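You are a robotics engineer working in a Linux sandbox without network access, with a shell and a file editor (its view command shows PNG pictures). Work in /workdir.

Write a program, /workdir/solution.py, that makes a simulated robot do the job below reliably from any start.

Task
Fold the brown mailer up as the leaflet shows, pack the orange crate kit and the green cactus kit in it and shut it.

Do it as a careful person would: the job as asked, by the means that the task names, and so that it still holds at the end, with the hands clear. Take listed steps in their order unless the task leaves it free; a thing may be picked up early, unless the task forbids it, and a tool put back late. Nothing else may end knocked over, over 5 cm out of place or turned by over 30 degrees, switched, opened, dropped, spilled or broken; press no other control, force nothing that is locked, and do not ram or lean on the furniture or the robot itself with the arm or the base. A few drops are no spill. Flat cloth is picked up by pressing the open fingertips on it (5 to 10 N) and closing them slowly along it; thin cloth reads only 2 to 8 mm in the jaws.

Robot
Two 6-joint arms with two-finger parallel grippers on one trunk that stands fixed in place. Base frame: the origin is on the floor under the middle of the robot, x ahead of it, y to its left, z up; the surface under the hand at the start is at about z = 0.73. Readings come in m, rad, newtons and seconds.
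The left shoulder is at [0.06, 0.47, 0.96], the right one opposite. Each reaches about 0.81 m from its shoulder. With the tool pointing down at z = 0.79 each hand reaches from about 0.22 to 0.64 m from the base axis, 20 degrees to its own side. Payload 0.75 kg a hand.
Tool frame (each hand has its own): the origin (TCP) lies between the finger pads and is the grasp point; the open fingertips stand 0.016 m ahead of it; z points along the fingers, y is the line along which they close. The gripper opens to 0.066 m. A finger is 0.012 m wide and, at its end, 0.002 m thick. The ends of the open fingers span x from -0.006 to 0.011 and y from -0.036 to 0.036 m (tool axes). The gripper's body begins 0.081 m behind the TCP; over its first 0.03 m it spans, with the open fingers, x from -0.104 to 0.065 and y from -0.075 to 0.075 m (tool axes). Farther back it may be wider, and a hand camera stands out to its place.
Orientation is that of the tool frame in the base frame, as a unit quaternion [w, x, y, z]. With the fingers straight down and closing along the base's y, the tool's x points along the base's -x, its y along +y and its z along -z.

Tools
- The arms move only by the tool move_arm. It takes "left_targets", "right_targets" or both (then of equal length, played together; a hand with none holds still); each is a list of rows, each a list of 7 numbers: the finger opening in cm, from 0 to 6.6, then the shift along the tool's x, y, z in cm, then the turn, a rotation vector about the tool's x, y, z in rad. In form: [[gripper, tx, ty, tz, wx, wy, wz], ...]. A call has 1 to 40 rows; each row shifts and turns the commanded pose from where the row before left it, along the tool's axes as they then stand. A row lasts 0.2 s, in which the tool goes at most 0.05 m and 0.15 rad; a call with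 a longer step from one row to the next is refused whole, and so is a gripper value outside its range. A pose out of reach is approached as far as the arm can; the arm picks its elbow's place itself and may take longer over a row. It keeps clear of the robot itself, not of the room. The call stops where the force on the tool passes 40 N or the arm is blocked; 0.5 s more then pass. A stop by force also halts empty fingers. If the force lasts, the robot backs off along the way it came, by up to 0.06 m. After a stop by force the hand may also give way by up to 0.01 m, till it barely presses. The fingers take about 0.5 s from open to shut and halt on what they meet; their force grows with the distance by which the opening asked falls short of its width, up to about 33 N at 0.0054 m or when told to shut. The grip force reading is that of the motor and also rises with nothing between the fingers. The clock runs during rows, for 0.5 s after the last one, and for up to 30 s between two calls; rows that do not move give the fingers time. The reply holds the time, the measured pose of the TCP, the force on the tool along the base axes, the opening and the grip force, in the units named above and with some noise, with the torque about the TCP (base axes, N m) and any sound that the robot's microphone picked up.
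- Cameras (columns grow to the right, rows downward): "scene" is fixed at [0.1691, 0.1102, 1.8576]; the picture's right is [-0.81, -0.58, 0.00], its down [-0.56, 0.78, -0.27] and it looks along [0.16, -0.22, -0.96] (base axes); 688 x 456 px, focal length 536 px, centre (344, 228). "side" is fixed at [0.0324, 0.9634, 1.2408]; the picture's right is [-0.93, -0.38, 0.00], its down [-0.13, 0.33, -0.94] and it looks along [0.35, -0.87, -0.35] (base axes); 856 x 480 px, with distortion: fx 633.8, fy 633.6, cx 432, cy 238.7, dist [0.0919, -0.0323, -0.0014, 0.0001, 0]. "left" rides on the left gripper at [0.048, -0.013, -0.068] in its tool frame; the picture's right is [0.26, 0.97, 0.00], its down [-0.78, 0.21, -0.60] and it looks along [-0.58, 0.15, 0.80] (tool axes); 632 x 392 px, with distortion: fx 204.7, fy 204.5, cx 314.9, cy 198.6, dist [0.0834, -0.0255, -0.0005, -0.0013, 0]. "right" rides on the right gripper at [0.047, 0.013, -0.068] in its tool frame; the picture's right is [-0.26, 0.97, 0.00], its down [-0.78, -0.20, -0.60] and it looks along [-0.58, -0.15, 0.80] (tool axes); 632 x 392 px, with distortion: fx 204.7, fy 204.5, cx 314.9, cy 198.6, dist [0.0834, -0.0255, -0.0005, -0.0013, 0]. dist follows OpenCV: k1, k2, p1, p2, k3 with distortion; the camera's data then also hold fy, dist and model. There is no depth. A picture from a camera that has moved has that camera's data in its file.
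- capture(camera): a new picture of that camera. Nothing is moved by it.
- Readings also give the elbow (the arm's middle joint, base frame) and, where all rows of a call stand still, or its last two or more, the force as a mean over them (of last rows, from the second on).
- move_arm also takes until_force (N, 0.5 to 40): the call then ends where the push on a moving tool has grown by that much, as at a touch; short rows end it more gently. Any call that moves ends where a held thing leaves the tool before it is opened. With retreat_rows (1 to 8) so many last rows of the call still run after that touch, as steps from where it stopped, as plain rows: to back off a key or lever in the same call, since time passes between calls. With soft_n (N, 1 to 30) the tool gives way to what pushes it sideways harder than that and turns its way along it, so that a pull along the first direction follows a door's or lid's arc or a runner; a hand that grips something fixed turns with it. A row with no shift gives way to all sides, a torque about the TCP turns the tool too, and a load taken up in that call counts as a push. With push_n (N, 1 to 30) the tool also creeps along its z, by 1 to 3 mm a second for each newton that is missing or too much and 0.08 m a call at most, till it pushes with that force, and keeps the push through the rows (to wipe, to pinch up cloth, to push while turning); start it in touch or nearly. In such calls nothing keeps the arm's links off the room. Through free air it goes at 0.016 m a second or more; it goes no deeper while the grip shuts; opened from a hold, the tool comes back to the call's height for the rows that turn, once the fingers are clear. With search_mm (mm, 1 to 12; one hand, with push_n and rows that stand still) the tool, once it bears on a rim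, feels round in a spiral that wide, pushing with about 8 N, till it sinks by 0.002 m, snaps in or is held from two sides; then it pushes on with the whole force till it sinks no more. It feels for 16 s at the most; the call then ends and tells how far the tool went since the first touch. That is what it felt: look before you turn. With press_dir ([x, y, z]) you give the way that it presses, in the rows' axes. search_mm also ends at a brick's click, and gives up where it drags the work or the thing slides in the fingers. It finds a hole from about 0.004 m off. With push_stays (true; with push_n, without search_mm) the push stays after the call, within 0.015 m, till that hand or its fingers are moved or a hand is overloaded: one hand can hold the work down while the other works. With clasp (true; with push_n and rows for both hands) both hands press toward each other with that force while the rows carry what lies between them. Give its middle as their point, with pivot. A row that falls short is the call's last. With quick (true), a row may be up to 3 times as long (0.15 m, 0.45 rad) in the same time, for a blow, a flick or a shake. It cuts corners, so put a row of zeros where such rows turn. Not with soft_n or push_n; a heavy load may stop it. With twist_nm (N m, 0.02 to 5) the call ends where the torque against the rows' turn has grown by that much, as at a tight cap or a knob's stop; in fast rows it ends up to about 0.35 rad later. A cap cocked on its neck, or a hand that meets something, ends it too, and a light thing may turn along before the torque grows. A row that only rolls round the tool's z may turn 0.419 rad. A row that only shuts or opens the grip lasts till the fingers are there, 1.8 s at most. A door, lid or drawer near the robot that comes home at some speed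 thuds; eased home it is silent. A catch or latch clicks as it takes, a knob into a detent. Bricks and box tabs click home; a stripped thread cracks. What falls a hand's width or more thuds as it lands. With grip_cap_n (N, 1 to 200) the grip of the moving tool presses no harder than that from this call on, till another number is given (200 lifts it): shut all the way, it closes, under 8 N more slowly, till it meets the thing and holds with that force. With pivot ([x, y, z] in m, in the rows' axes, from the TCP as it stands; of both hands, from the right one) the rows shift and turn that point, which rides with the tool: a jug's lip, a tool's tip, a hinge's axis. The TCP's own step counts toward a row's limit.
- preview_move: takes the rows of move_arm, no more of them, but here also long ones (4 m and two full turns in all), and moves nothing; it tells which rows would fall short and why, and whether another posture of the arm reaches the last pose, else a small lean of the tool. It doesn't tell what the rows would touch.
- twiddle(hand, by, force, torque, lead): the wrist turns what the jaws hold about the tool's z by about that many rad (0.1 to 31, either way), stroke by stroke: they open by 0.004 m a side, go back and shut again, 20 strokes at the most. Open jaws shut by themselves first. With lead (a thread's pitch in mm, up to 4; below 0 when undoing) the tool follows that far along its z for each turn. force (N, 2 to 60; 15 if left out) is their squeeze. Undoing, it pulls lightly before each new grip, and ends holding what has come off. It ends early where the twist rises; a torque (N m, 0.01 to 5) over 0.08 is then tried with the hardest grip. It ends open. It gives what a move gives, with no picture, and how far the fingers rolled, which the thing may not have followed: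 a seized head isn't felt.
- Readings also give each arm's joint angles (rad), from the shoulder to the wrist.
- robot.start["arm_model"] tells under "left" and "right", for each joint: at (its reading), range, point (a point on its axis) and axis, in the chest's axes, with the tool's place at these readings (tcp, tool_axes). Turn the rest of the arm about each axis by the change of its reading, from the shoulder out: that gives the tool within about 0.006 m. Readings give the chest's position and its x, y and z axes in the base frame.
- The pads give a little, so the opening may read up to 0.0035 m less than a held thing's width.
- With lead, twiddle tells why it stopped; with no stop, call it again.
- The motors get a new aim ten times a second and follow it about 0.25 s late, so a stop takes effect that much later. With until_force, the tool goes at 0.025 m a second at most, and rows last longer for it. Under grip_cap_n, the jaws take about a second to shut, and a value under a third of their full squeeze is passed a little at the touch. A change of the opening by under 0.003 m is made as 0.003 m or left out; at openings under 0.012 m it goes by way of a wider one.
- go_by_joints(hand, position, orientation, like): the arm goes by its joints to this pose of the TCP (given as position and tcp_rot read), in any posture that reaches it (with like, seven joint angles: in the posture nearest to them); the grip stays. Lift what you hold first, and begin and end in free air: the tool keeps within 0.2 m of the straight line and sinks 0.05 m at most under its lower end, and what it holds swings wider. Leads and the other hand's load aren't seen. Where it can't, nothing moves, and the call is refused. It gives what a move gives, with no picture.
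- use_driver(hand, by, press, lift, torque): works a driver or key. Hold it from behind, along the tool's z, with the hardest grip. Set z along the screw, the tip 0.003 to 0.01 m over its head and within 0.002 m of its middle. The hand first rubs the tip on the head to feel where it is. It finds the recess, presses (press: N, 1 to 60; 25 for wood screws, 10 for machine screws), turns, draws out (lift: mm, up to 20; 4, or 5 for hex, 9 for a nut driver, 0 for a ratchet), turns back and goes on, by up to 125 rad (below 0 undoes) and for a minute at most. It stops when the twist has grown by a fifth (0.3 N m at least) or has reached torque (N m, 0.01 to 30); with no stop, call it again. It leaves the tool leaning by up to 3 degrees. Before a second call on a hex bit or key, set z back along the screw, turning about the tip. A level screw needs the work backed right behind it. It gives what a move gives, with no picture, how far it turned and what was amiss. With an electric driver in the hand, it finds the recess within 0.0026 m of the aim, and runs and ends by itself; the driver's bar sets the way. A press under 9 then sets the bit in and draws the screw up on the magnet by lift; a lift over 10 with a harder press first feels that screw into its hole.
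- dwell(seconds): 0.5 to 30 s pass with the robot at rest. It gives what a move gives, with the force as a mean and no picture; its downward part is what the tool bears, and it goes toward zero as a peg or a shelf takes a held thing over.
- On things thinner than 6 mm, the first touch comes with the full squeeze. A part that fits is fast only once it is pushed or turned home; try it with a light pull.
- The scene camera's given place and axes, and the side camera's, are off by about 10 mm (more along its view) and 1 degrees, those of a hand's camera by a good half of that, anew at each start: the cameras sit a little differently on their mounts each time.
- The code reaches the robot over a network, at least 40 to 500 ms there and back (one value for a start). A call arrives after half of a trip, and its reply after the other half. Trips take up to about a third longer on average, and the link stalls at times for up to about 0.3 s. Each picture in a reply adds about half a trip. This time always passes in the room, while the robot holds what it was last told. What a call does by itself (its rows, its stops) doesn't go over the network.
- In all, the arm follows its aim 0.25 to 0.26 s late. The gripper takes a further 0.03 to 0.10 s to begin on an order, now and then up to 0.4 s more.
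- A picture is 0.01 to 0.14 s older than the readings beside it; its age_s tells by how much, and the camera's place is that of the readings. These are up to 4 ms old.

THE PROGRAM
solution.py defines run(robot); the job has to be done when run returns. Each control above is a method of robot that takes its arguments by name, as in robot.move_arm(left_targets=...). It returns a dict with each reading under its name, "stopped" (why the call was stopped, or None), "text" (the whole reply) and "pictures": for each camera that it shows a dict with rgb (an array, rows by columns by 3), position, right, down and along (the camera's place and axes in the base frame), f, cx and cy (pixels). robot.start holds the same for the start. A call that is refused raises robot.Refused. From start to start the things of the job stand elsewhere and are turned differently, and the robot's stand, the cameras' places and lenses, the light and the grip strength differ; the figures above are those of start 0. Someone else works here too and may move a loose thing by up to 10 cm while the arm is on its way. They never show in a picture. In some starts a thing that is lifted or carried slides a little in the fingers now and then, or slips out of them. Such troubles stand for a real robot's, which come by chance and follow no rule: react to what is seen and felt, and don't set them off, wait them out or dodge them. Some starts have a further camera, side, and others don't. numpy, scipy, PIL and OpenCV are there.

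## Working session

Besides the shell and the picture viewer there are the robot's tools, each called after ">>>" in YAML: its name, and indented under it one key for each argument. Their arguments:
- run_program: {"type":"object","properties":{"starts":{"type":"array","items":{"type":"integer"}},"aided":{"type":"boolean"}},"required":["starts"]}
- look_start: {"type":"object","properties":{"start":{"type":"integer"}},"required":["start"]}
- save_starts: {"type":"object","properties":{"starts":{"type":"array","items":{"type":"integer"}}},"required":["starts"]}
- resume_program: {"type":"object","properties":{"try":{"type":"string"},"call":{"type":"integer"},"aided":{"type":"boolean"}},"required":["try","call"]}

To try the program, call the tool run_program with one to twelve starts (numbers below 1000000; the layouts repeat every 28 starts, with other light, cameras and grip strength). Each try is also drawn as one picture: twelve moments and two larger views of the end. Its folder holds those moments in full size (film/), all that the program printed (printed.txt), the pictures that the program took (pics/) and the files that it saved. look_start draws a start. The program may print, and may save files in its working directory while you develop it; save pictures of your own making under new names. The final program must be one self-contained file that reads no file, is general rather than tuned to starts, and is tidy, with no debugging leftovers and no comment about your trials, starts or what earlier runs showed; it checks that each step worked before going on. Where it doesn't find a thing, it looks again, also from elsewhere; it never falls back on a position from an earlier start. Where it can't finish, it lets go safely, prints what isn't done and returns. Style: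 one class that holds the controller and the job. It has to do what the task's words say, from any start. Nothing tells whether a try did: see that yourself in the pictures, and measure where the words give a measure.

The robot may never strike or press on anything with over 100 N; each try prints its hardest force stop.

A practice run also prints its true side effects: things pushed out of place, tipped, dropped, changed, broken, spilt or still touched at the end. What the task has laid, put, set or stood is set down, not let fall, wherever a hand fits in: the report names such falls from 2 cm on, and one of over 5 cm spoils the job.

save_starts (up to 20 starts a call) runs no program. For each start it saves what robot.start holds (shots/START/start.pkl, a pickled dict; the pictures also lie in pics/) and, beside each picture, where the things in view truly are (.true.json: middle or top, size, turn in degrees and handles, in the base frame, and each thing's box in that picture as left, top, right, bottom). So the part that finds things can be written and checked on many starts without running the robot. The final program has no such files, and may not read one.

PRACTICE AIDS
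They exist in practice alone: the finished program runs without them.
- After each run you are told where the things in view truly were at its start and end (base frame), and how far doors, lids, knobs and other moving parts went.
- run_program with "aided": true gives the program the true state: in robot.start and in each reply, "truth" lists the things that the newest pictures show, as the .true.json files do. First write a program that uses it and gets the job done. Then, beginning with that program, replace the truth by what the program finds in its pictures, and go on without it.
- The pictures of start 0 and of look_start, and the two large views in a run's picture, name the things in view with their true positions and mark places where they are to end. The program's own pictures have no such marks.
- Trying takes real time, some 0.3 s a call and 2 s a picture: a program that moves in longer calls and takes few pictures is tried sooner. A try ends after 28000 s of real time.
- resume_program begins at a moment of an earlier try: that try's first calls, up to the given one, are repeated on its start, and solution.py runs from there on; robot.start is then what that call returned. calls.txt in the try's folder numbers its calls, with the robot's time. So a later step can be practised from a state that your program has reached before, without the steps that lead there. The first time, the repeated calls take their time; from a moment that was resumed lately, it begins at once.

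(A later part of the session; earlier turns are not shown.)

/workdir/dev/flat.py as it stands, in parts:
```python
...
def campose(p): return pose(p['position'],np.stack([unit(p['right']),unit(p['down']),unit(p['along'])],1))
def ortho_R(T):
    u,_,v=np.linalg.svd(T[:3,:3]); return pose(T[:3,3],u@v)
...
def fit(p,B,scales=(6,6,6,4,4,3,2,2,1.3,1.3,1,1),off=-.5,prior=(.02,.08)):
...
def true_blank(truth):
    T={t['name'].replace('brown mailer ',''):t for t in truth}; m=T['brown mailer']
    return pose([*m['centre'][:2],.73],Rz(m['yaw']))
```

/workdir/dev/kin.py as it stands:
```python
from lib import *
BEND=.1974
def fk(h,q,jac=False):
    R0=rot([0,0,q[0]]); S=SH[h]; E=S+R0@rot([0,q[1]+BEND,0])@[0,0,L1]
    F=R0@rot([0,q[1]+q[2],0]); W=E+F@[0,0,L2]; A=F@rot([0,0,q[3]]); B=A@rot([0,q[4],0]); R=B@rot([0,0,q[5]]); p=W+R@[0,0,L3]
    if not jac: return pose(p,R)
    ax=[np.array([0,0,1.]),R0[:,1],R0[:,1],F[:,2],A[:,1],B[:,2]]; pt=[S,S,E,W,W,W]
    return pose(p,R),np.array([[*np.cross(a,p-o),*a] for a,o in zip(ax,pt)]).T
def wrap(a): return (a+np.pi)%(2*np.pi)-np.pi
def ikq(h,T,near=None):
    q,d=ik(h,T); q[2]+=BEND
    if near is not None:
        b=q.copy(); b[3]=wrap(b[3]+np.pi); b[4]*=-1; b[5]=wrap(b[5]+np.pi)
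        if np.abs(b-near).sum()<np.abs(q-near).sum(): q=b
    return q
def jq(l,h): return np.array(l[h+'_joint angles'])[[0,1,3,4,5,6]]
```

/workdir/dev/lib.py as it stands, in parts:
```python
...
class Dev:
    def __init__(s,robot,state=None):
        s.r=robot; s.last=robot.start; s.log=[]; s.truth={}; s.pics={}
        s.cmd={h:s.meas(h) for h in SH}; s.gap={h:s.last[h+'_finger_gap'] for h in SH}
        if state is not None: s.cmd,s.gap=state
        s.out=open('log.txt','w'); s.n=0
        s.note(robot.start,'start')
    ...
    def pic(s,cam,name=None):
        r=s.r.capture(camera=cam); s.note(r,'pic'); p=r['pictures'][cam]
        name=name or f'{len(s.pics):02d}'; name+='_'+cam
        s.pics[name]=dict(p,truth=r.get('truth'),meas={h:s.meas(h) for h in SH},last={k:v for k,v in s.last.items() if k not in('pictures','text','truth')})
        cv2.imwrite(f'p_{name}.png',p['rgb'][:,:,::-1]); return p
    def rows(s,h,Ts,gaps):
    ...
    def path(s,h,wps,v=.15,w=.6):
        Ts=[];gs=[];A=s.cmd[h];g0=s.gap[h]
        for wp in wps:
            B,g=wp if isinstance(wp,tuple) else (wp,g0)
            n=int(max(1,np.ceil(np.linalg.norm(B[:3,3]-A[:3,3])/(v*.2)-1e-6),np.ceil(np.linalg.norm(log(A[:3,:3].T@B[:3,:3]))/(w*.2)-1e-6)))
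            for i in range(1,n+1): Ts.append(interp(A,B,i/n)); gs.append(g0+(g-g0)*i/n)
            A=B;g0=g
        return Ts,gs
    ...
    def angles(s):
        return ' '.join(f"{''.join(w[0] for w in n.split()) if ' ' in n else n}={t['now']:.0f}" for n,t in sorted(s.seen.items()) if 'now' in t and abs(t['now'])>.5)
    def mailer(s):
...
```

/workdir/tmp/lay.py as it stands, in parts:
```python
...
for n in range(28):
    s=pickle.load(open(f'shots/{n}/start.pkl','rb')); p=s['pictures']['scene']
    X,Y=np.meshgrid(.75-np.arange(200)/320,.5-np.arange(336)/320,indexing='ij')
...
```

View /workdir/tmp/a.png

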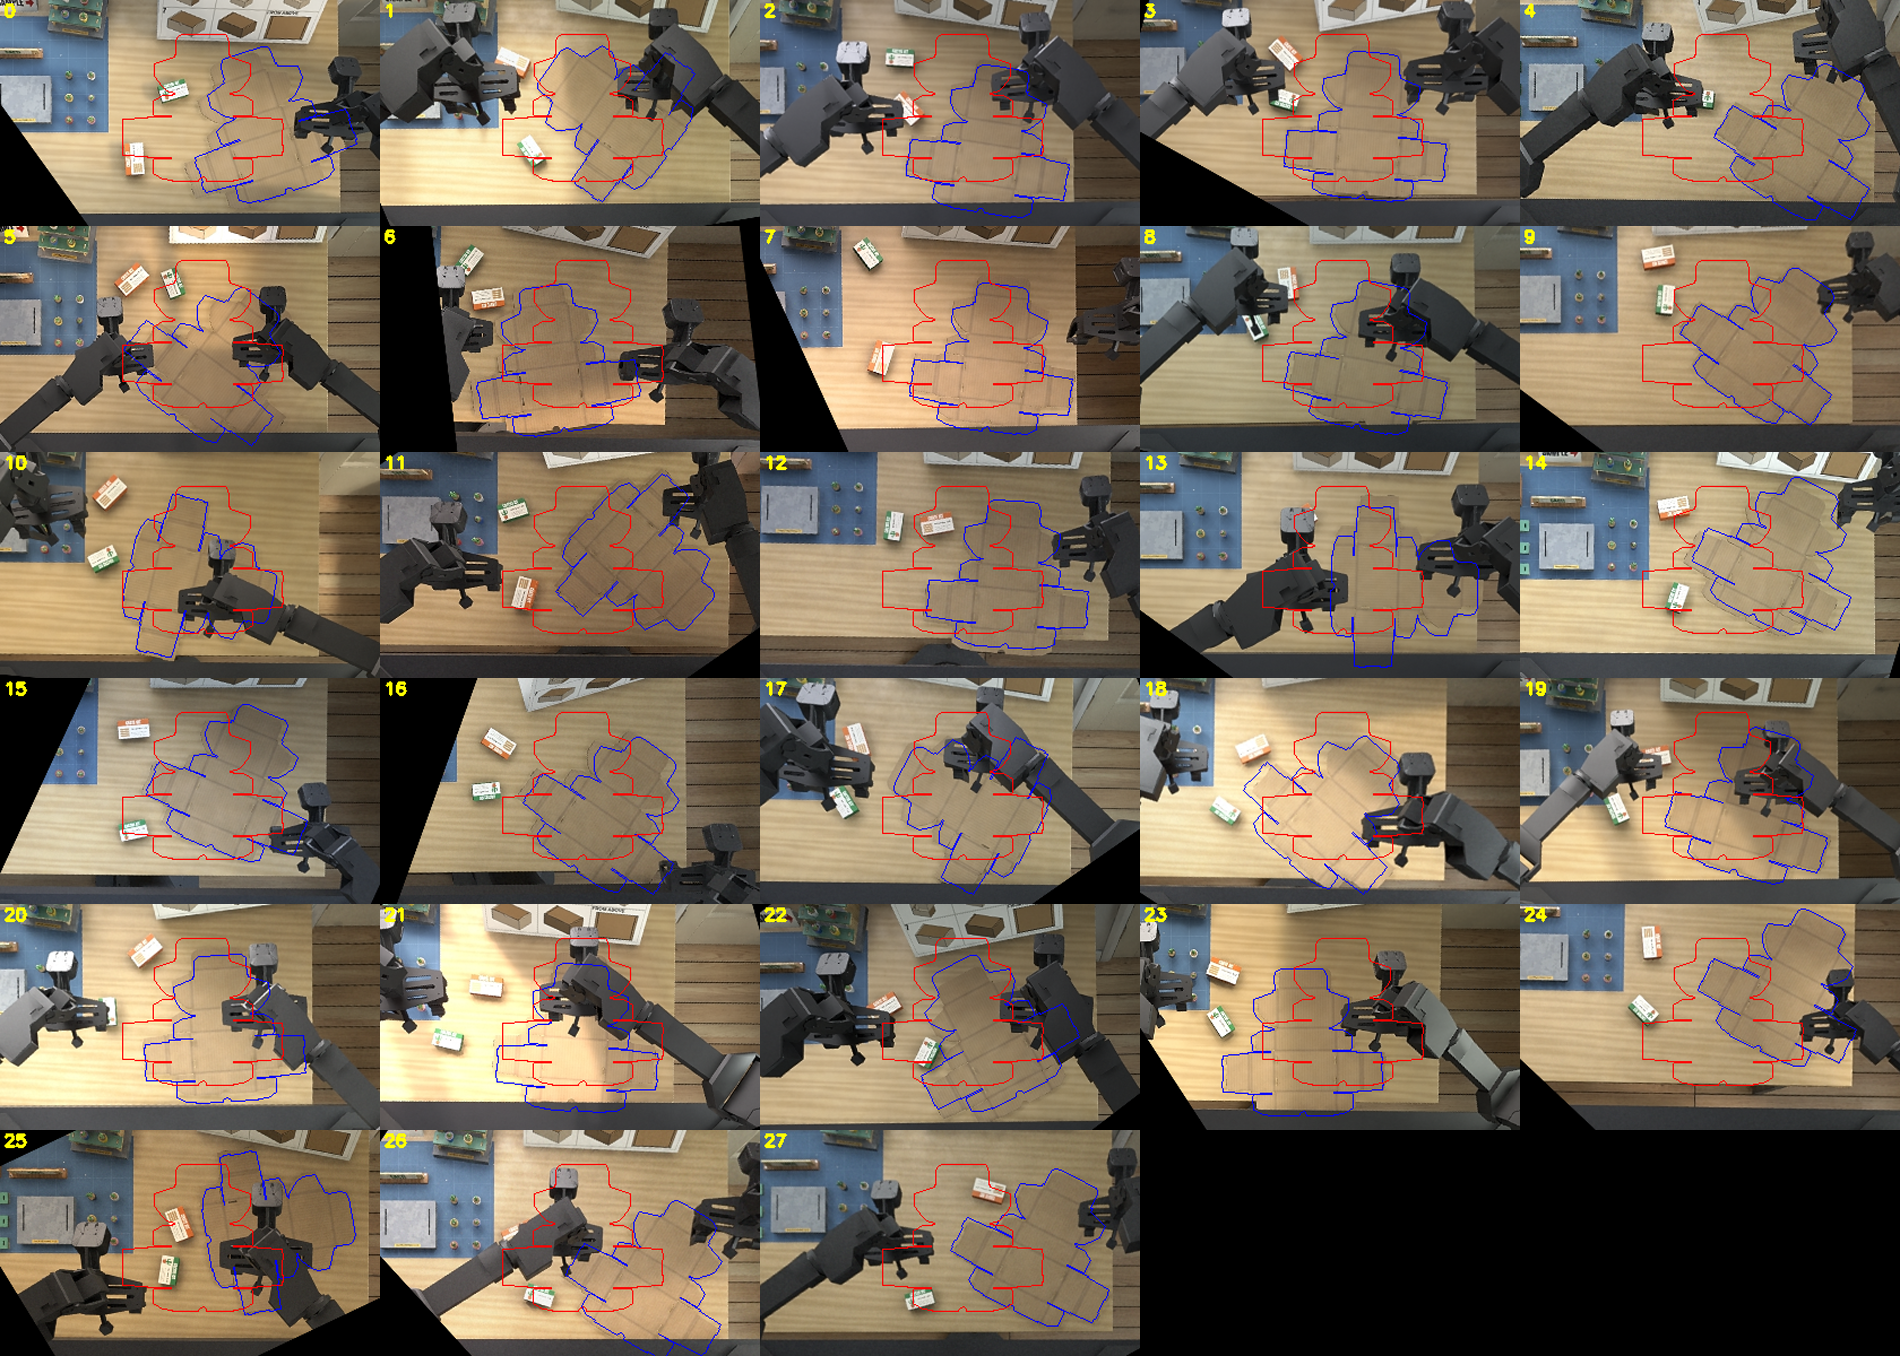

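```bash
cd /workdir
mkdir -p src; cat > src/a_base.py <<'E'
import cv2
import numpy as np
from scipy.optimize import least_squares
from scipy.spatial.transform import Rotation

inv = np.linalg.inv
norm = np.linalg.norm
rad = np.radians

HANDS = ("left", "right")
SIDE = {"left": -1, "right": 1}      # which end of the mailer a hand works at
TABLE = 0.73

# The arm: link lengths, and how its soft joints give and stick.
UPPER_ARM, FOREARM, HAND, UPPER_ARM_BEND = 0.3058, 0.3, 0.1998, 0.1974
FINGERTIP = np.array([0.002, 0.0, 0.016])                       # from the TCP
GIVE = 1 / np.array([43.0, 265.0, 227.0, 78.0, 37.0, 10.4])     # rad per N m
STICK = np.array([5.5, 11.0, 9.0, 0.0, 4.0, 0.0]) / 1000        # rad
OPEN = 0.066


def rot(vector):
    return Rotation.from_rotvec(vector).as_matrix()


def rotvec(matrix):
    return Rotation.from_matrix(matrix).as_rotvec()


def turn(axis, degrees):
    """Rotation about x, y or z (axis 0, 1 or 2)."""
    return rot(np.eye(3)[axis] * rad(degrees))


def pose(position=(0, 0, 0), rotation=np.eye(3)):
    result = np.eye(4)
    result[:3, :3], result[:3, 3] = rotation, position
    return result


def nudge(six):
    return pose(six[:3], rot(six[3:]))


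def apply(frame, points):
    return np.asarray(points) @ frame[:3, :3].T + frame[:3, 3]


def shifted(frame, by):
    return pose(frame[:3, 3] + by, frame[:3, :3])


def between(a, b, share):
    swing = rotvec(a[:3, :3].T @ b[:3, :3])
    return pose(a[:3, 3] + share * (b - a)[:3, 3], a[:3, :3] @ rot(share * swing))


def apart(a, b):
    """Distance and angle between two poses."""
    return norm((b - a)[:3, 3]), norm(rotvec(a[:3, :3].T @ b[:3, :3]))


def unit(vector):
    return np.asarray(vector, float) / norm(vector)


def mm(*values):
    return np.array(values, float) / 1000


def wrap(angle):
    return (angle + np.pi) % (2 * np.pi) - np.pi


def forward(shoulder, q):
    """Pose of the fingertips' middle for six joint angles, and its position Jacobian."""
    waist = rot([0, 0, q[0]])
    elbow = shoulder + waist @ rot([0, q[1] + UPPER_ARM_BEND, 0]) @ [0, 0, UPPER_ARM]
    fore = waist @ rot([0, q[1] + q[2], 0])
    wrist = elbow + fore[:, 2] * FOREARM
    rolled = fore @ rot([0, 0, q[3]])
    tool = rolled @ rot([0, q[4], 0]) @ rot([0, 0, q[5]])
    tip = wrist + tool @ (FINGERTIP + [0, 0, HAND])
    axes = [waist[:, 2], waist[:, 1], waist[:, 1], fore[:, 2], rolled[:, 1], tool[:, 2]]
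    levers = tip - np.array([shoulder, shoulder, elbow, wrist, wrist, wrist])
    return pose(tip, tool), np.cross(axes, levers).T


def inverse(shoulder, tip, near):
    """Joint angles that give this fingertip pose, with the wrist as near to `near` as can be."""
    tool = tip[:3, :3]
    wrist = tip[:3, 3] - tool @ (FINGERTIP + [0, 0, HAND]) - shoulder
    cosine = (wrist @ wrist - UPPER_ARM ** 2 - FOREARM ** 2) / (2 * UPPER_ARM * FOREARM)
    bend = np.arccos(np.clip(cosine, -1, 1))
    lean = np.arctan2(norm(wrist[:2]), wrist[2]) - np.arctan2(
        FOREARM * np.sin(bend), UPPER_ARM + FOREARM * np.cos(bend))
    waist = np.arctan2(wrist[1], wrist[0])
    m = (rot([0, 0, waist]) @ rot([0, lean + bend, 0])).T @ tool
    angles = np.array([np.arctan2(m[1, 2], m[0, 2]), np.arccos(np.clip(m[2, 2], -1, 1)),
                       np.arctan2(m[2, 1], -m[2, 0])])
    flipped = wrap(angles * [1, -1, 1] + [np.pi, 0, np.pi])
    best = min(angles, flipped, key=lambda a: np.abs(a - near[3:]).sum())
    return np.r_[waist, lean - UPPER_ARM_BEND, bend + UPPER_ARM_BEND, best]
E
cat > src/m_motion.py <<'E'
class Motion:
    def setup_arms(self):
        self.readings = self.robot.start
        model = self.readings["arm_model"]
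        self.shoulder = {h: np.add(self.readings["chest position"], model[h]["point"][1]) for h in HANDS}
        self.joints = {h: np.array([0, 0, 1.5, 0, 1.0, 0]) for h in HANDS}
        self.offset = {h: np.zeros(6) for h in HANDS}       # true joint angles less those read
        self.trail = {h: np.array([STICK, -STICK]) for h in HANDS}    # behind the aim, either way
        self.way = {h: np.zeros(6) for h in HANDS}
        self.note(self.readings)
        self.aim = {h: self.read_tcp(h) for h in HANDS}
        self.goal = {h: (self.tip(h), OPEN, np.zeros(3)) for h in HANDS}

    def note(self, reply):
        self.readings = reply
        for h in HANDS:
            self.joints[h] = inverse(self.shoulder[h], self.read_tcp(h) @ pose(FINGERTIP), self.joints[h])

    def read_tcp(self, hand):
        w, x, y, z = self.readings[hand + "_tcp_rot"]
        return pose(self.readings[hand + "_position"], Rotation.from_quat([x, y, z, w]).as_matrix())

    def tip(self, hand):
        """Where the fingertips' middle truly is."""
        return forward(self.shoulder[hand], self.joints[hand] + self.offset[hand])[0]

    def sampled(self, hand, keys, speed, spin):
        """The way through the key frames (pose, opening, force), cut into rows."""
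        rows, last = [], self.goal[hand]
        for key in keys:
            key = key if isinstance(key, tuple) else (key,)
            frame = key[0]
            gap = key[1] if len(key) > 1 and key[1] is not None else last[1]
            force = np.array(key[2], float) if len(key) > 2 else np.zeros(3)
            distance, angle = apart(last[0], frame)
            count = int(np.ceil(max(distance / speed / 0.2, angle / spin / 0.2, norm(force - last[2]) / 8, 0.5)))
            for share in np.arange(1, count + 1) / count:
                rows.append((between(last[0], frame, share), last[1] + share * (gap - last[1]),
                             last[2] + share * (force - last[2])))
            last = (frame, gap, force)
        return rows

    def aims(self, hand, rows):
        """What to command so that the soft, sticking joints follow these rows."""
        shoulder, q, way = self.shoulder[hand], self.joints[hand], self.way[hand]
        for frame, gap, force in rows:
            wanted = inverse(shoulder, frame, q + self.offset[hand])
            load = GIVE * (forward(shoulder, wanted)[1].T @ force)
            wanted -= self.offset[hand]
            way = np.clip(way + wrap(wanted - q) / 0.002, -1, 1)
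            q = wanted
            up, down = self.trail[hand]
            trail = (up + down) / 2 + way * (up - down) / 2
            yield forward(shoulder, q + load + trail)[0] @ pose(-FINGERTIP), gap, q, way

    def move(self, speed=0.2, spin=0.65, rest=0, free=False, **paths):
        """Plays the hands' paths together. Returns whether they were played in full."""
        rows = {h: self.sampled(h, p if isinstance(p, list) else [p], speed, spin) for h, p in paths.items()}
        count = max(map(len, rows.values())) + rest
        plans = {h: list(self.aims(h, r + r[-1:] * (count - len(r)))) for h, r in rows.items()}
        table = {h: [] for h in plans}
        for i in range(count):
            sizes = [apart(self.aim[h], plans[h][i][0]) for h in plans]
            parts = int(np.ceil(max(max(d / 0.049, a / 0.148, 0.5) for d, a in sizes)))
            for h in plans:
                start, (end, gap, _, self.way[h]) = self.aim[h], plans[h][i]
                for share in np.arange(1, parts + 1) / parts:
                    here = between(start, end, share)
                    step = inv(self.aim[h]) @ here
                    table[h].append(np.r_[np.clip(gap * 100, 0, 6.6), step[:3, 3] * 100, rotvec(step[:3, :3])].tolist())
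                    self.aim[h] = here
        for h in plans:
            self.goal[h] = rows[h][-1]
        whole = True
        for i in range(0, len(next(iter(table.values()))), 40):
            reply = self.robot.move_arm(**{h + "_targets": t[i:i + 40] for h, t in table.items()})
            self.note(reply)
            self.heard += reply["text"]
            if reply["stopped"] or "short" in reply["text"] or "out of reach" in reply["text"]:
                whole = False
                break
        if not whole:
            for h in HANDS if reply["stopped"] else plans:
                self.aim[h] = self.read_tcp(h)
                self.goal[h] = (self.tip(h), self.goal[h][1], np.zeros(3))
        elif free:
            for h in plans:
                _, _, q, way = plans[h][-1]
                error = np.clip(wrap(q - self.joints[h]), -0.01, 0.01) * (STICK > 0)
                self.trail[h] += 0.35 * error * np.array([way > 0.9, way < -0.9])
        return whole
E
cat > dev/build.py <<'E'
"""joins src/*.py: module parts a_*, b_*..; class parts m_*, n_*.. become one class"""
import glob,re,sys
def text():
    fs=sorted(glob.glob('/workdir/src/*.py')); out=[]; first=True
    for f in fs:
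        s=open(f).read()
        if s.startswith('class '):
            head,s=s.split('\n',1)
            if first: s='\nclass Packer:\n    """The controller of the two arms, and the job."""\n\n'+s; first=False
        elif out: s='\n'+s
        out.append(s)
    return '\n'.join(out)
if __name__=='__main__': open('/workdir/dev/core.py','w').write(text())
E
cat > src/l_init.py <<'E'
class Init:
    def __init__(self, robot):
        self.robot = robot
        self.heard = ""
        self.setup_arms()
E
cat > dev/dbg.py <<'E'
import pickle,os,glob,time
from core import *
import core
np.set_printoptions(precision=1,suppress=True,linewidth=170)
class Spy:
    def __init__(s,robot,dev): s._r=robot; s._d=dev; s.start=robot.start; s.Refused=robot.Refused
    def __getattr__(s,n):
        f=getattr(s._r,n)
        def g(**k):
            r=f(**k); s._d.spy(n,k,r); return r
        return g
def start_no(): return int(os.getcwd().split('start')[-1].split('_')[0])
class Dev(Packer):
    def __init__(s,robot):
        s.out=open('log.txt','w'); s.truth={}; s.seen={}; s.log=[]; s.pics={}; s.ncall=0; s.tagname=''
        s.spy('start',{},robot.start); Packer.__init__(s,Spy(robot,s))
    def p(s,*a): print(*a,file=s.out,flush=True)
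    def spy(s,n,k,r):
        if n not in('start','capture','preview_move'): s.ncall+=1
        if 'truth' in r:
            s.seen={t['name'].replace('brown mailer ',''):t for t in r['truth']}; s.truth.update(s.seen)
        if r.get('stopped'): s.p('   STOPPED',r['stopped'][:110])
        for l in r.get('text','').split('\n'):
            if any(w in l for w in('sound','heard','short','click','reach')): s.p('   TEXT',l[:200])
        if n=='capture':
            c=k['camera']; p=r['pictures'][c]; name=f'{len(s.pics):02d}{s.tagname}_{c}'
            s.pics[name]=dict(p,truth=r.get('truth'),alltruth=dict(s.truth),joints={h:s.joints[h].copy() for h in HANDS},offset={h:s.offset[h].copy() for h in HANDS},tcp={h:s.read_tcp(h) for h in HANDS},gaps={h:s.readings[h+'_finger_gap'] for h in HANDS},shoulder=s.shoulder,box=getattr(s,'box',None))
            cv2.imwrite(f'p_{name}.png',p['rgb'][:,:,::-1])
        else: s.log.append({a:b for a,b in r.items() if a not in('pictures','text','arm_model')})
    def pic(s,c,tag=''):
        s.tagname=tag; p=s.robot.capture(camera=c)['pictures'][c]; s.tagname=''; return p
    def save(s): pickle.dump((s.log,s.pics),open('log.pkl','wb'))
    def angles(s):
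        return ' '.join(f"{''.join(w[0] for w in n.split()) if ' ' in n else n}={t['now']:.0f}" for n,t in sorted(s.seen.items()) if 'now' in t and abs(t['now'])>.5)
    def true_box(s):
        t=s.truth['brown mailer']; return pose([*t['centre'][:2],.73],turn(2,t['yaw']))
    def q(s,tag=''):
        m=s.truth.get('brown mailer',{}); s.p(f"{s.ncall} {s.readings['clock']:.0f}s",tag,'|',*m.get('centre',[]),m.get('yaw'),m.get('tilt'),s.angles())
    def err(s,h):
        T=s.tip(h);G=s.goal[h][0]; return f"{h[0]} e{(T-G)[:3,3]*1000} r{np.degrees(rotvec(T[:3,:3]@G[:3,:3].T))} F{np.array(s.readings[h+'_ft_force'])}"
    SKIP=('robot','out','log','pics','readings','truth','seen')
    def mark(s,name):
        pickle.dump({k:v for k,v in s.__dict__.items() if k not in s.SKIP}|{'truth':s.truth},open(f'ck_{name}.pkl','wb')); s.p(f'CHECKPOINT {name} call {s.ncall} clock {s.readings["clock"]}')
    def load(s,run,name):
        f=glob.glob(f'/workdir/runs/{run}*/ck_{name}.pkl'); assert len(f)==1,f
        t=s.truth; s.__dict__.update(pickle.load(open(f[0],'rb'))); s.truth.update(t); s.note(s.readings)
def lean(az,el,roll=0):
    """tool pointing toward azimuth az, el below level; roll 0: hand camera underneath/behind, rail level"""
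    return turn(2,az)@turn(1,90+el)@turn(2,roll)
E
python3 dev/build.py; cat > solution.py <<'E'
import sys; sys.path.insert(0,'/workdir/dev')
from dbg import *
def run(robot):
    d=Dev(robot)
    try: A(d)
    finally: d.save()
def A(d):
    rs=np.random.RandomState(start_no()); M=d.true_box(); c=M[:3,3]
    rolls=[0,0,30,60,90,90,120,150,150,110,70,30,0,-30,-60,-90,-90,-110,-70,-20]
    for i,ro in enumerate(rolls):
        G={}
        for h in HANDS:
            s=SIDE[h]
            for k in range(300):
                az=rs.uniform(-20,150); el=rs.choice([90,75,60,50]) 
                R=lean(az,el,az+ro)
                if s<0: R=np.diag([1,-1,1.])@R@np.diag([1,-1,1.])
                T=pose([rs.uniform(.3,.42),-s*rs.uniform(.12,.2),rs.uniform(.79,.86)],R)
                q=inverse(d.shoulder[h],T,d.joints[h]); cam=apply(T,[.046,0,-.084]); v=R@[-.3,-.15*s,.95]; hit=cam+v*(cam[2]-.73)/-v[2]
                if q[2]>.75 and q[4]>.35 and abs(q[3])<1.7 and abs(q[5])<2.9 and abs(q[5]-d.joints[h][5])<1.6 and norm(hit[:2]-c[:2]-[.04,0])<.17+k*.0003: break
            else: T=d.goal[h][0]
            G[h]=T
        ok=d.move(speed=.24,spin=.72,free=True,rest=1,**G); d.p(i,ok,d.err('left'),'|',d.err('right'))
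        d.pic('left'); d.pic('right')
        v=unit(rs.randn(3))*rs.choice([.005,.02]); d.move(speed=.06,free=True,**{h:shifted(G[h],v) for h in G}); d.p('     ',d.err('left'),'|',d.err('right'))
    d.p({h:d.trail[h]*1000 for h in HANDS}); d.pic('scene')
E
python3 - <<'E'
import sys; sys.path.insert(0,'/workdir/dev')
from dbg import *
print(lean(0,90,0),lean(90,90,90),lean(0,60,0))
q=np.array([.9,.5,1.5,.3,1.,-.4]);S=np.array([.06,-.47,.96]);print(inverse(S,forward(S,q)[0],q)*100)
E
grep -rhi "short\|reach" runs/009_start6/log.txt runs/00*/log.txt | sort | uniq | head -5
```

```text
[[-1.  0.  0.]
 [ 0.  1.  0.]
 [-0.  0. -1.]] [[-1.  0.  0.]
 [ 0.  1.  0.]
 [-0.  0. -1.]] [[-0.9  0.   0.5]
 [ 0.   1.   0. ]
 [-0.5  0.  -0.9]]
[ 90.  50. 150.  30. 100. -40.]
   TEXT right hand out of reach, approached as far as the arm can: row 1 (row 1: the arm would meet the robot's body; short by 0.007 m and 0.0 rad)
   TEXT right hand out of reach, approached as far as the arm can: row 1 (row 1: the arm would meet the robot's body; short by 0.019 m and 0.0 rad)
   TEXT right hand out of reach, approached as far as the arm can: row 1 (row 1: the arm would meet the robot's body; short by 0.02 m and 0.0 rad)
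   TEXT right hand out of reach, approached as far as the arm can: row 15 (row 15: the arm would meet the robot's body; short by 0.004 m and 0.035 rad)
40 right hand would fall short: row 1 (row 1: the arm would meet the robot's body; short by 0.083 m and 0.646 rad; no clear posture reaches the last pose from here)
```

>>> run_program:
  starts: [6,21,23,18]
  aided: true

```text
start 6: the program ran to its end; ended at 61 s after 81 calls; force stops 0; side effects: none; picture: runs/011_start6/film.png
truly, at the start (base frame, m): brown mailer middle [0.299, 0.006, 0.731], turned -82.0 degrees; orange crate kit middle [0.54, 0.188, 0.738], turned 99.0 degrees; brown mailer inside top [0.303, 0.007, 0.733], turned -82.0 degrees; green cactus kit middle [0.645, 0.242, 0.739], turned -36.0 degrees; pink-potted cactus middle [0.48, 0.365, 0.753], turned -81.0 degrees; brown mailer right outer wall middle [0.317, -0.112, 0.731], turned to -0.0 degrees (shut 90.0, open 0.0); brown mailer right back ear middle [0.401, -0.089, 0.731], turned to 0.0 degrees (shut 90.0, open 0.0); brown mailer right wall top middle [0.322, -0.147, 0.731], turned to 0.0 degrees (shut 90.0, open 0.0); red-potted cactus middle [0.48, 0.425, 0.745], turned -90.0 degrees; brown mailer back wall middle [0.386, 0.02, 0.731], turned to -0.0 degrees (shut 90.0, open 0.0); brown mailer right inner wall middle [0.327, -0.181, 0.731], turned to 0.0 degrees (shut 90.0, open 0.0); blue-potted cactus middle [0.54, 0.365, 0.745], turned -63.0 degrees; brown mailer right front ear middle [0.23, -0.115, 0.731], turned to -0.0 degrees (shut 90.0, open 0.0); brown mailer right lid wing middle [0.487, -0.067, 0.731], turned to 0.0 degrees (shut 90.0, open 0.0); yellow-potted cactus middle [0.54, 0.425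, 0.747], turned -72.0 degrees; brown mailer front wall middle [0.212, -0.006, 0.731], turned to 0.0 degrees (shut 90.0, open 0.0)
truly, at the end (base frame, m): brown mailer middle [0.299, 0.006, 0.731], turned -82.0 degrees; orange crate kit middle [0.54, 0.188, 0.738], turned 99.0 degrees; brown mailer inside top [0.303, 0.007, 0.733], turned -82.0 degrees; green cactus kit middle [0.645, 0.242, 0.739], turned -36.0 degrees; brown mailer right wall top middle [0.322, -0.147, 0.731], turned to 0.0 degrees (shut 90.0, open 0.0); brown mailer right inner wall middle [0.327, -0.181, 0.731], turned to 0.0 degrees (shut 90.0, open 0.0); brown mailer right back ear middle [0.401, -0.089, 0.731], turned to 0.0 degrees (shut 90.0, open 0.0); brown mailer right outer wall middle [0.317, -0.112, 0.731], turned to -0.0 degrees (shut 90.0, open 0.0); brown mailer left outer wall middle [0.281, 0.125, 0.731], turned to -0.0 degrees (shut 90.0, open 0.0); brown mailer left wall top middle [0.276, 0.16, 0.731], turned to 0.0 degrees (shut 90.0, open 0.0); brown mailer left back ear middle [0.369, 0.128, 0.731], turned to 0.0 degrees (shut 90.0, open 0.0); brown mailer left inner wall middle [0.271, 0.194, 0.731], turned to 0.0 degrees (shut 90.0, open 0.0); brown mailer right lid wing middle [0.487, -0.067, 0.731], turned to 0.0 degrees (shut 90.0, open 0.0); brown mailer right front ear middle [0.23, -0.115, 0.731], turned to -0.0 degrees (shut 90.0, open 0.0); brown mailer left front ear middle [0.197, 0.102, 0.731], turned to -0.0 degrees (shut 90.0, open 0.0); brown mailer left lid wing middle [0.457, 0.131, 0.731], turned to 0.0 degrees (shut 90.0, open 0.0)
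truly, parts that move: brown mailer right outer wall turns from 90 (shut) to 0 (open) degrees: -0 at the start, -0 to -0 on the way, -0 at the end; brown mailer right back ear turns from 90 (shut) to 0 (open) degrees: 0 at the start, 0 to 0 on the way, 0 at the end; brown mailer right wall top turns from 90 (shut) to 0 (open) degrees: 0 at the start, 0 to 0 on the way, 0 at the end; brown mailer back wall turns from 90 (shut) to 0 (open) degrees: -0 at the start, -0 to -0 on the way, -0 at the end; brown mailer right inner wall turns from 90 (shut) to 0 (open) degrees: 0 at the start, 0 to 0 on the way, 0 at the end; brown mailer right front ear turns from 90 (shut) to 0 (open) degrees: -0 at the start, -0 to -0 on the way, -0 at the end; brown mailer right lid wing turns from 90 (shut) to 0 (open) degrees: 0 at the start, 0 to 0 on the way, 0 at the end; brown mailer front wall turns from 90 (shut) to 0 (open) degrees: 0 at the start, 0 to 0 on the way, 0 at the end

start 21: the program ran to its end; ended at 62 s after 81 calls; force stops 0; side effects: none; picture: runs/011_start21/film.png
truly, at the start (base frame, m): brown mailer middle [0.297, -0.045, 0.731], turned -93.0 degrees; orange crate kit middle [0.491, 0.193, 0.738], turned -96.0 degrees; brown mailer inside top [0.301, -0.045, 0.733], turned -93.0 degrees; green cactus kit middle [0.346, 0.296, 0.739], turned -103.0 degrees; brown mailer back wall middle [0.385, -0.051, 0.731], turned to -0.0 degrees (shut 90.0, open 0.0); brown mailer left back ear middle [0.39, 0.059, 0.731], turned to 0.0 degrees (shut 90.0, open 0.0); brown mailer lid middle [0.471, -0.056, 0.731], turned to -0.0 degrees (shut 90.0, open 0.0); brown mailer left outer wall middle [0.304, 0.075, 0.731], turned to -0.0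 degrees (shut 90.0, open 0.0); brown mailer right back ear middle [0.377, -0.16, 0.731], turned to 0.0 degrees (shut 90.0, open 0.0); brown mailer right outer wall middle [0.29, -0.165, 0.731], turned to -0.0 degrees (shut 90.0, open 0.0); brown mailer front wall middle [0.209, -0.04, 0.731], turned to 0.0 degrees (shut 90.0, open 0.0); brown mailer left lid wing middle [0.477, 0.044, 0.731], turned to 0.0 degrees (shut 90.0, open 0.0); brown mailer left wall top middle [0.306, 0.109, 0.731], turned to 0.0 degrees (shut 90.0, open 0.0); brown mailer right lid wing middle [0.465, -0.156, 0.731], turned to 0.0 degrees (shut 90.0, open 0.0); brown mailer left front ear middle [0.217, 0.07, 0.731], turned to -0.0 degrees (shut 90.0, open 0.0); brown mailer right wall top middle [0.288, -0.2, 0.731], turned to 0.0 degrees (shut 90.0, open 0.0)
truly, at the end (base frame, m): brown mailer middle [0.297, -0.045, 0.731], turned -93.0 degrees; orange crate kit middle [0.491, 0.193, 0.738], turned -96.0 degrees; brown mailer inside top [0.301, -0.045, 0.733], turned -93.0 degrees; green cactus kit middle [0.346, 0.296, 0.739], turned -103.0 degrees; brown mailer left inner wall middle [0.308, 0.144, 0.731], turned to 0.0 degrees (shut 90.0, open 0.0); brown mailer left wall top middle [0.306, 0.109, 0.731], turned to 0.0 degrees (shut 90.0, open 0.0); brown mailer left outer wall middle [0.304, 0.075, 0.731], turned to -0.0 degrees (shut 90.0, open 0.0); brown mailer left back ear middle [0.39, 0.059, 0.731], turned to 0.0 degrees (shut 90.0, open 0.0); brown mailer right back ear middle [0.377, -0.16, 0.731], turned to 0.0 degrees (shut 90.0, open 0.0); brown mailer right outer wall middle [0.29, -0.165, 0.731], turned to -0.0 degrees (shut 90.0, open 0.0); brown mailer right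 wall top middle [0.288, -0.2, 0.731], turned to 0.0 degrees (shut 90.0, open 0.0); brown mailer left front ear middle [0.217, 0.07, 0.731], turned to -0.0 degrees (shut 90.0, open 0.0); brown mailer back wall middle [0.385, -0.051, 0.731], turned to -0.0 degrees (shut 90.0, open 0.0); brown mailer right inner wall middle [0.286, -0.234, 0.731], turned to 0.0 degrees (shut 90.0, open 0.0); brown mailer right lid wing middle [0.465, -0.156, 0.731], turned to 0.0 degrees (shut 90.0, open 0.0); brown mailer left lid wing middle [0.477, 0.044, 0.731], turned to 0.0 degrees (shut 90.0, open 0.0)
truly, parts that move: brown mailer back wall turns from 90 (shut) to 0 (open) degrees: -0 at the start, -0 to -0 on the way, -0 at the end; brown mailer left back ear turns from 90 (shut) to 0 (open) degrees: 0 at the start, 0 to 0 on the way, 0 at the end; brown mailer lid turns from 90 (shut) to 0 (open) degrees: -0 at the start, -0 to -0 on the way, -0 at the end; brown mailer left outer wall turns from 90 (shut) to 0 (open) degrees: -0 at the start, -0 to -0 on the way, -0 at the end; brown mailer right back ear turns from 90 (shut) to 0 (open) degrees: 0 at the start, 0 to 0 on the way, 0 at the end; brown mailer right outer wall turns from 90 (shut) to 0 (open) degrees: -0 at the start, -0 to -0 on the way, -0 at the end; brown mailer front wall turns from 90 (shut) to 0 (open) degrees: 0 at the start, 0 to 0 on the way, 0 at the end; brown mailer left lid wing turns from 90 (shut) to 0 (open) degrees: 0 at the start, 0 to 0 on the way, 0 at the end

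start 23: the program ran to its end; ended at 63 s after 81 calls; force stops 0; side effects: none; picture: runs/011_start23/film.png
truly, at the start (base frame, m): brown mailer middle [0.284, 0.051, 0.731], turned -89.0 degrees; orange crate kit middle [0.556, 0.283, 0.738], turned -110.0 degrees; brown mailer inside top [0.288, 0.051, 0.733], turned -89.0 degrees; green cactus kit middle [0.416, 0.288, 0.739], turned -147.0 degrees; brown mailer right back ear middle [0.373, -0.057, 0.731], turned to 0.0 degrees (shut 90.0, open 0.0); brown mailer back wall middle [0.372, 0.053, 0.731], turned to -0.0 degrees (shut 90.0, open 0.0); brown mailer right outer wall middle [0.286, -0.069, 0.731], turned to -0.0 degrees (shut 90.0, open 0.0); brown mailer right lid wing middle [0.461, -0.045, 0.731], turned to 0.0 degrees (shut 90.0, open 0.0); brown mailer right wall top middle [0.287, -0.104, 0.731], turned to 0.0 degrees (shut 90.0, open 0.0); red-potted cactus middle [0.48, 0.425, 0.745], turned -90.0 degrees; pink-potted cactus middle [0.48, 0.365, 0.753], turned -81.0 degrees; brown mailer lid middle [0.458, 0.055, 0.731], turned to -0.0 degrees (shut 90.0, open 0.0); brown mailer right inner wall middle [0.288, -0.138, 0.731], turned to 0.0 degrees (shut 90.0, open 0.0); brown mailer right front ear middle [0.199, -0.06, 0.731], turned to -0.0 degrees (shut 90.0, open 0.0); yellow-potted cactus middle [0.54, 0.425, 0.747], turned -72.0 degrees; blue-potted cactus middle [0.54, 0.365, 0.745], turned -63.0 degrees
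truly, at the end (base frame, m): brown mailer middle [0.284, 0.051, 0.731], turned -89.0 degrees; orange crate kit middle [0.556, 0.283, 0.738], turned -110.0 degrees; brown mailer inside top [0.288, 0.051, 0.733], turned -89.0 degrees; green cactus kit middle [0.416, 0.288, 0.739], turned -147.0 degrees; brown mailer right back ear middle [0.373, -0.057, 0.731], turned to 0.0 degrees (shut 90.0, open 0.0); brown mailer right lid wing middle [0.461, -0.045, 0.731], turned to 0.0 degrees (shut 90.0, open 0.0); brown mailer left back ear middle [0.368, 0.163, 0.731], turned to 0.0 degrees (shut 90.0, open 0.0); brown mailer right inner wall middle [0.288, -0.138, 0.731], turned to 0.0 degrees (shut 90.0, open 0.0); brown mailer right wall top middle [0.287, -0.104, 0.731], turned to 0.0 degrees (shut 90.0, open 0.0); brown mailer left wall top middle [0.281, 0.206, 0.731], turned to 0.0 degrees (shut 90.0, open 0.0); brown mailer left outer wall middle [0.281, 0.171, 0.731], turned to -0.0 degrees (shut 90.0, open 0.0); brown mailer left inner wall middle [0.28, 0.24, 0.731], turned to 0.0 degrees (shut 90.0, open 0.0); brown mailer right outer wall middle [0.286, -0.069, 0.731], turned to -0.0 degrees (shut 90.0, open 0.0); brown mailer left lid wing middle [0.457, 0.155, 0.731], turned to 0.0 degrees (shut 90.0, open 0.0); brown mailer back wall middle [0.372, 0.053, 0.731], turned to -0.0 degrees (shut 90.0, open 0.0); brown mailer left front ear middle [0.195, 0.159, 0.731], turned to -0.0 degrees (shut 90.0, open 0.0)
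truly, parts that move: brown mailer right back ear turns from 90 (shut) to 0 (open) degrees: 0 at the start, 0 to 0 on the way, 0 at the end; brown mailer back wall turns from 90 (shut) to 0 (open) degrees: -0 at the start, -0 to -0 on the way, -0 at the end; brown mailer right outer wall turns from 90 (shut) to 0 (open) degrees: -0 at the start, -0 to -0 on the way, -0 at the end; brown mailer right lid wing turns from 90 (shut) to 0 (open) degrees: 0 at the start, 0 to 0 on the way, 0 at the end; brown mailer right wall top turns from 90 (shut) to 0 (open) degrees: 0 at the start, 0 to 0 on the way, 0 at the end; brown mailer lid turns from 90 (shut) to 0 (open) degrees: -0 at the start, -0 to -0 on the way, -0 at the end; brown mailer right inner wall turns from 90 (shut) to 0 (open) degrees: 0 at the start, 0 to 0 on the way, 0 at the end; brown mailer right front ear turns from 90 (shut) to 0 (open) degrees: -0 at the start, -0 to -0 on the way, -0 at the end

start 18: the program ran to its end; ended at 68 s after 81 calls; force stops 0; side effects: none; picture: runs/011_start18/film.png
truly, at the start (base frame, m): brown mailer middle [0.334, 0.016, 0.731], turned -131.0 degrees; orange crate kit middle [0.552, 0.212, 0.738], turned 114.0 degrees; brown mailer inside top [0.337, 0.013, 0.733], turned -131.0 degrees; green cactus kit middle [0.381, 0.286, 0.739], turned 56.0 degrees; pink-potted cactus middle [0.48, 0.365, 0.753], turned -81.0 degrees; red-potted cactus middle [0.48, 0.425, 0.745], turned -90.0 degrees; blue-potted cactus middle [0.54, 0.365, 0.745], turned -63.0 degrees; yellow-potted cactus middle [0.54, 0.425, 0.747], turned -72.0 degrees; white-potted cactus middle [0.6, 0.365, 0.749], turned -45.0 degrees; black-potted cactus middle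 [0.6, 0.425, 0.753], turned -54.0 degrees; brown mailer left inner wall middle [0.458, 0.159, 0.731], turned to 0.0 degrees (shut 90.0, open 0.0); brown mailer right outer wall middle [0.256, -0.075, 0.731], turned to -0.0 degrees (shut 90.0, open 0.0); bare slate base middle [0.537, 0.55, 0.738], turned -90.0 degrees; brown mailer right wall top middle [0.233, -0.102, 0.731], turned to 0.0 degrees (shut 90.0, open 0.0); brown mailer left front ear middle [0.341, 0.155, 0.731], turned to -0.0 degrees (shut 90.0, open 0.0); brown mailer right back ear middle [0.328, -0.124, 0.731], turned to 0.0 degrees (shut 90.0, open 0.0)
truly, at the end (base frame, m): brown mailer middle [0.334, 0.016, 0.731], turned -131.0 degrees; orange crate kit middle [0.552, 0.212, 0.738], turned 114.0 degrees; brown mailer inside top [0.337, 0.013, 0.733], turned -131.0 degrees; green cactus kit middle [0.381, 0.286, 0.739], turned 56.0 degrees; brown mailer left front ear middle [0.341, 0.155, 0.731], turned to -0.0 degrees (shut 90.0, open 0.0); brown mailer left wall top middle [0.435, 0.133, 0.731], turned to 0.0 degrees (shut 90.0, open 0.0); brown mailer left inner wall middle [0.458, 0.159, 0.731], turned to 0.0 degrees (shut 90.0, open 0.0); brown mailer right back ear middle [0.328, -0.124, 0.731], turned to 0.0 degrees (shut 90.0, open 0.0); brown mailer left outer wall middle [0.413, 0.107, 0.731], turned to -0.0 degrees (shut 90.0, open 0.0); brown mailer right lid wing middle [0.401, -0.174, 0.731], turned to 0.0 degrees (shut 90.0, open 0.0); brown mailer back wall middle [0.401, -0.042, 0.731], turned to -0.0 degrees (shut 90.0, open 0.0); brown mailer lid middle [0.467, -0.098, 0.731], turned to -0.0 degrees (shut 90.0, open 0.0); brown mailer right outer wall middle [0.256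, -0.075, 0.731], turned to -0.0 degrees (shut 90.0, open 0.0); brown mailer right wall top middle [0.233, -0.102, 0.731], turned to 0.0 degrees (shut 90.0, open 0.0); brown mailer left back ear middle [0.472, 0.042, 0.731], turned to 0.0 degrees (shut 90.0, open 0.0); brown mailer front wall middle [0.268, 0.073, 0.731], turned to 0.0 degrees (shut 90.0, open 0.0)
truly, parts that move: brown mailer left inner wall turns from 90 (shut) to 0 (open) degrees: 0 at the start, 0 to 0 on the way, 0 at the end; brown mailer right outer wall turns from 90 (shut) to 0 (open) degrees: -0 at the start, -0 to -0 on the way, -0 at the end; brown mailer right wall top turns from 90 (shut) to 0 (open) degrees: 0 at the start, 0 to 0 on the way, 0 at the end; brown mailer left front ear turns from 90 (shut) to 0 (open) degrees: -0 at the start, -0 to -0 on the way, -0 at the end; brown mailer right back ear turns from 90 (shut) to 0 (open) degrees: 0 at the start, 0 to 0 on the way, 0 at the end; brown mailer right lid wing turns from 90 (shut) to 0 (open) degrees: 0 at the start, 0 to 0 on the way, 0 at the end; brown mailer left outer wall turns from 90 (shut) to 0 (open) degrees: -0 at the start, -0 to -0 on the way, -0 at the end; brown mailer left wall top turns from 90 (shut) to 0 (open) degrees: 0 at the start, 0 to 0 on the way, 0 at the end
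```

```bash
cd /workdir; tail -16 runs/011_start21/log.txt | cut -c1-170; tail -n 4 runs/011_start{6,23,18}/log.txt | cut -c1-170; grep -c TEXT runs/011*/log.txt
cat > tmp/f4.py <<'E'
import sys; sys.path.insert(0,'dev')
import flat
from core import *
import pickle,glob
def tb(truth):
    m=truth['brown mailer']; M=pose([*m['centre'][:2],.73],turn(2,m['yaw'])); return M
out={}
for d in sorted(glob.glob('runs/011_*')):
    L,P=pickle.load(open(d+'/log.pkl','rb'))
    for k,p in P.items():
        h=k.split('_')[1]
        if h not in HANDS: continue
        M=tb(p['alltruth']); C=flat.ortho_R(flat.campose(p)); B,H,sc=flat.fit(p,inv(C)@M,scales=(8,8,6,6,6,4,4,3,2,2,1.3,1.3,1,1))
        out[d[-2:],k]=dict(h=h,M=M,B=B,H=H,sc=sc,q=p['joints'][h],X=inv(p['tcp'][h]@pose(FINGERTIP))@C,S=p['shoulder'][h])
pickle.dump(out,open('tmp/cal11.pkl','wb'))
print(np.round(np.percentile([o['sc'] for o in out.values()],[2,5,10,25,50,90],axis=0),2))
E
python3 tmp/f4.py
```

```text
      l e[ 0.5 -0.5  0.3] r[-0.1  0.1  0.3] F[ 1.5 -1.5  3.5] | r e[ 0.4  0.6 -0.2] r[0.2 0.3 0. ] F[-5.4 -6.9  1.3]
14 True l e[-0.9 -1.1 -1.7] r[0.1 0.4 0.2] F[-8.3  6.   1.2] | r e[ 0.1  0.1 -0.4] r[ 0.2  0.2 -0.5] F[ 6.4  7.1 -3.2]
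      l e[-1.2  0.4 -4.9] r[ 0.3  0.5 -0.1] F[-0.4 -1.6 -5.7] | r e[-1.3 -1.  -0.5] r[ 0.1  0.5 -0.3] F[ 0.2  0.2 -6.1]
15 True l e[ 0.8 -0.2  0.1] r[ 0.3 -0.   0.1] F[ 7.6 -5.  -3.6] | r e[-0.4  0.4 -0.1] r[0.2 0.4 0.2] F[-9.5 -4.4  2.5]
      l e[-1.2  0.5 -1.4] r[0.2 0.4 0.3] F[-5.7  2.4  2.2] | r e[-1.8  1.6  0.4] r[0.2 0.1 0.1] F[-9.4 -6.3  1.5]
16 True l e[-1.8 -0.7 -0.9] r[ 0.2 -0.1 -0.5] F[-4.7  7.1  0.3] | r e[-1.   1.5 -0.3] r[ 0.4  0.4 -0. ] F[ 8.2  4.2 -3.1]
      l e[ 1.6  1.9 -1.9] r[0.5 0.  0.5] F[ 7.1 -8.5 -3.6] | r e[0.2 2.5 2.2] r[ 0.6 -0.2  0.1] F[-4.  -2.9  0. ]
17 True l e[-0.7  0.3 -0.6] r[0.2 0.4 0.4] F[ 1.9 -0.5  3.7] | r e[0.6 1.2 1.2] r[ 0.4 -0.1 -0.4] F[ 0.1 -0.9 -4.7]
      l e[-1.3 -0.6  1.1] r[0.2 0.4 0.3] F[-0.3 -1.   3.1] | r e[0.5 0.6 0.7] r[ 0.5 -0.1  0. ] F[-7.  -3.6  0.2]
18 True l e[1.2 0.1 1.8] r[-0.2 -0.5  0. ] F[ 8.1 -2.5 -3.7] | r e[ 0.1  1.4 -0.4] r[ 0.6  0.1 -0.1] F[ 8.8  4.3 -4.2]
      l e[-0.4  0.7 -0.1] r[-0.   0.   0.1] F[-2.7  3.   3.8] | r e[-1.4  2.3  0.2] r[ 0.3  0.1 -0.2] F[ 7.8  3.9 -3.3]
19 True l e[1.4 1.1 0.3] r[ 0.3 -0.2 -0.5] F[-5.1  5.5  3.7] | r e[0.3 1.4 0.9] r[ 0.5 -0.2  0.5] F[ 3.  -0.1 -0.1]
      l e[0.  1.5 0.1] r[0.1 0.  0.1] F[-4.8  5.2  2.5] | r e[-0.8  1.2  0.5] r[ 0.5 -0.1 -0.1] F[ 6.3  4.9 -3.5]
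{'left': array([[  9. ,   7. ,   7.2,   0. ,   2. ,   0. ],
       [ -1.6, -18.3,  -4.8,   0. ,  -1.5,   0. ]]), 'right': array([[  6.2,  11.2,   0.9,   0. ,   2. ,   0. ],
       [ -6.9,  -9.3, -10.5,   0. ,  -1.5,   0. ]])}
==> runs/011_start6/log.txt <==
      l e[-1.6  1.2 -0.8] r[ 0.3 -0.1 -0.3] F[-6.5  6.3  0.2] | r e[-0.2  1.9  0.5] r[0.2 0.1 0.3] F[-6.9 -6.1  2.3]
{'left': array([[  3.4,   4. ,   9.3,   0. ,  -0.9,   0. ],
       [ -7.7, -18.1,  -4.6,   0. ,  -2.9,   0. ]]), 'right': array([[  5.3,  10. ,   3.5,   0. ,   4.7,   0. ],
       [ -3.2,  -7.7, -10.6,   0. ,  -1.7,   0. ]])}

==> runs/011_start23/log.txt <==
      l e[-0.2  3.  -0.5] r[ 0.4 -0.5 -0.7] F[ 7.9 -2.6 -3.9] | r e[ 0.3  1.9 -1.3] r[0.4 0.1 0. ] F[ 8.2  4.9 -4.4]
{'left': array([[  2.6,   5.2,   8.9,   0. ,  -1.7,   0. ],
       [ -9.2, -14.8,  -7.6,  -0. ,  -4.1,   0. ]]), 'right': array([[  8.4,   9.3,   6.2,   0. ,   3.2,   0. ],
       [ -5. , -14.3, -12.4,  -0. ,  -5.1,   0. ]])}

==> runs/011_start18/log.txt <==
      l e[2.4 0.3 1.1] r[ 0.3 -0.4 -0. ] F[-8.4  4.2  2.2] | r e[-1.5  2.5  0.7] r[ 0.5  0.5 -0. ] F[-7.5 -3.9  2. ]
{'left': array([[  1.9,   5.9,  10.5,   0. ,   1.5,   0. ],
       [ -8.8, -15.9,  -7.2,  -0. ,  -8.1,   0. ]]), 'right': array([[  4.5,   8.2,   6.7,   0. ,   1.3,   0. ],
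       [ -4.4, -14.7,  -7.1,   0. ,  -1.1,   0. ]])}
runs/011_start18/log.txt:0
runs/011_start21/log.txt:0
runs/011_start23/log.txt:0
runs/011_start6/log.txt:0
[[0.15 0.07]
 [0.17 0.12]
 [0.19 0.15]
 [0.22 0.2 ]
 [0.27 0.24]
 [0.37 0.32]]
```

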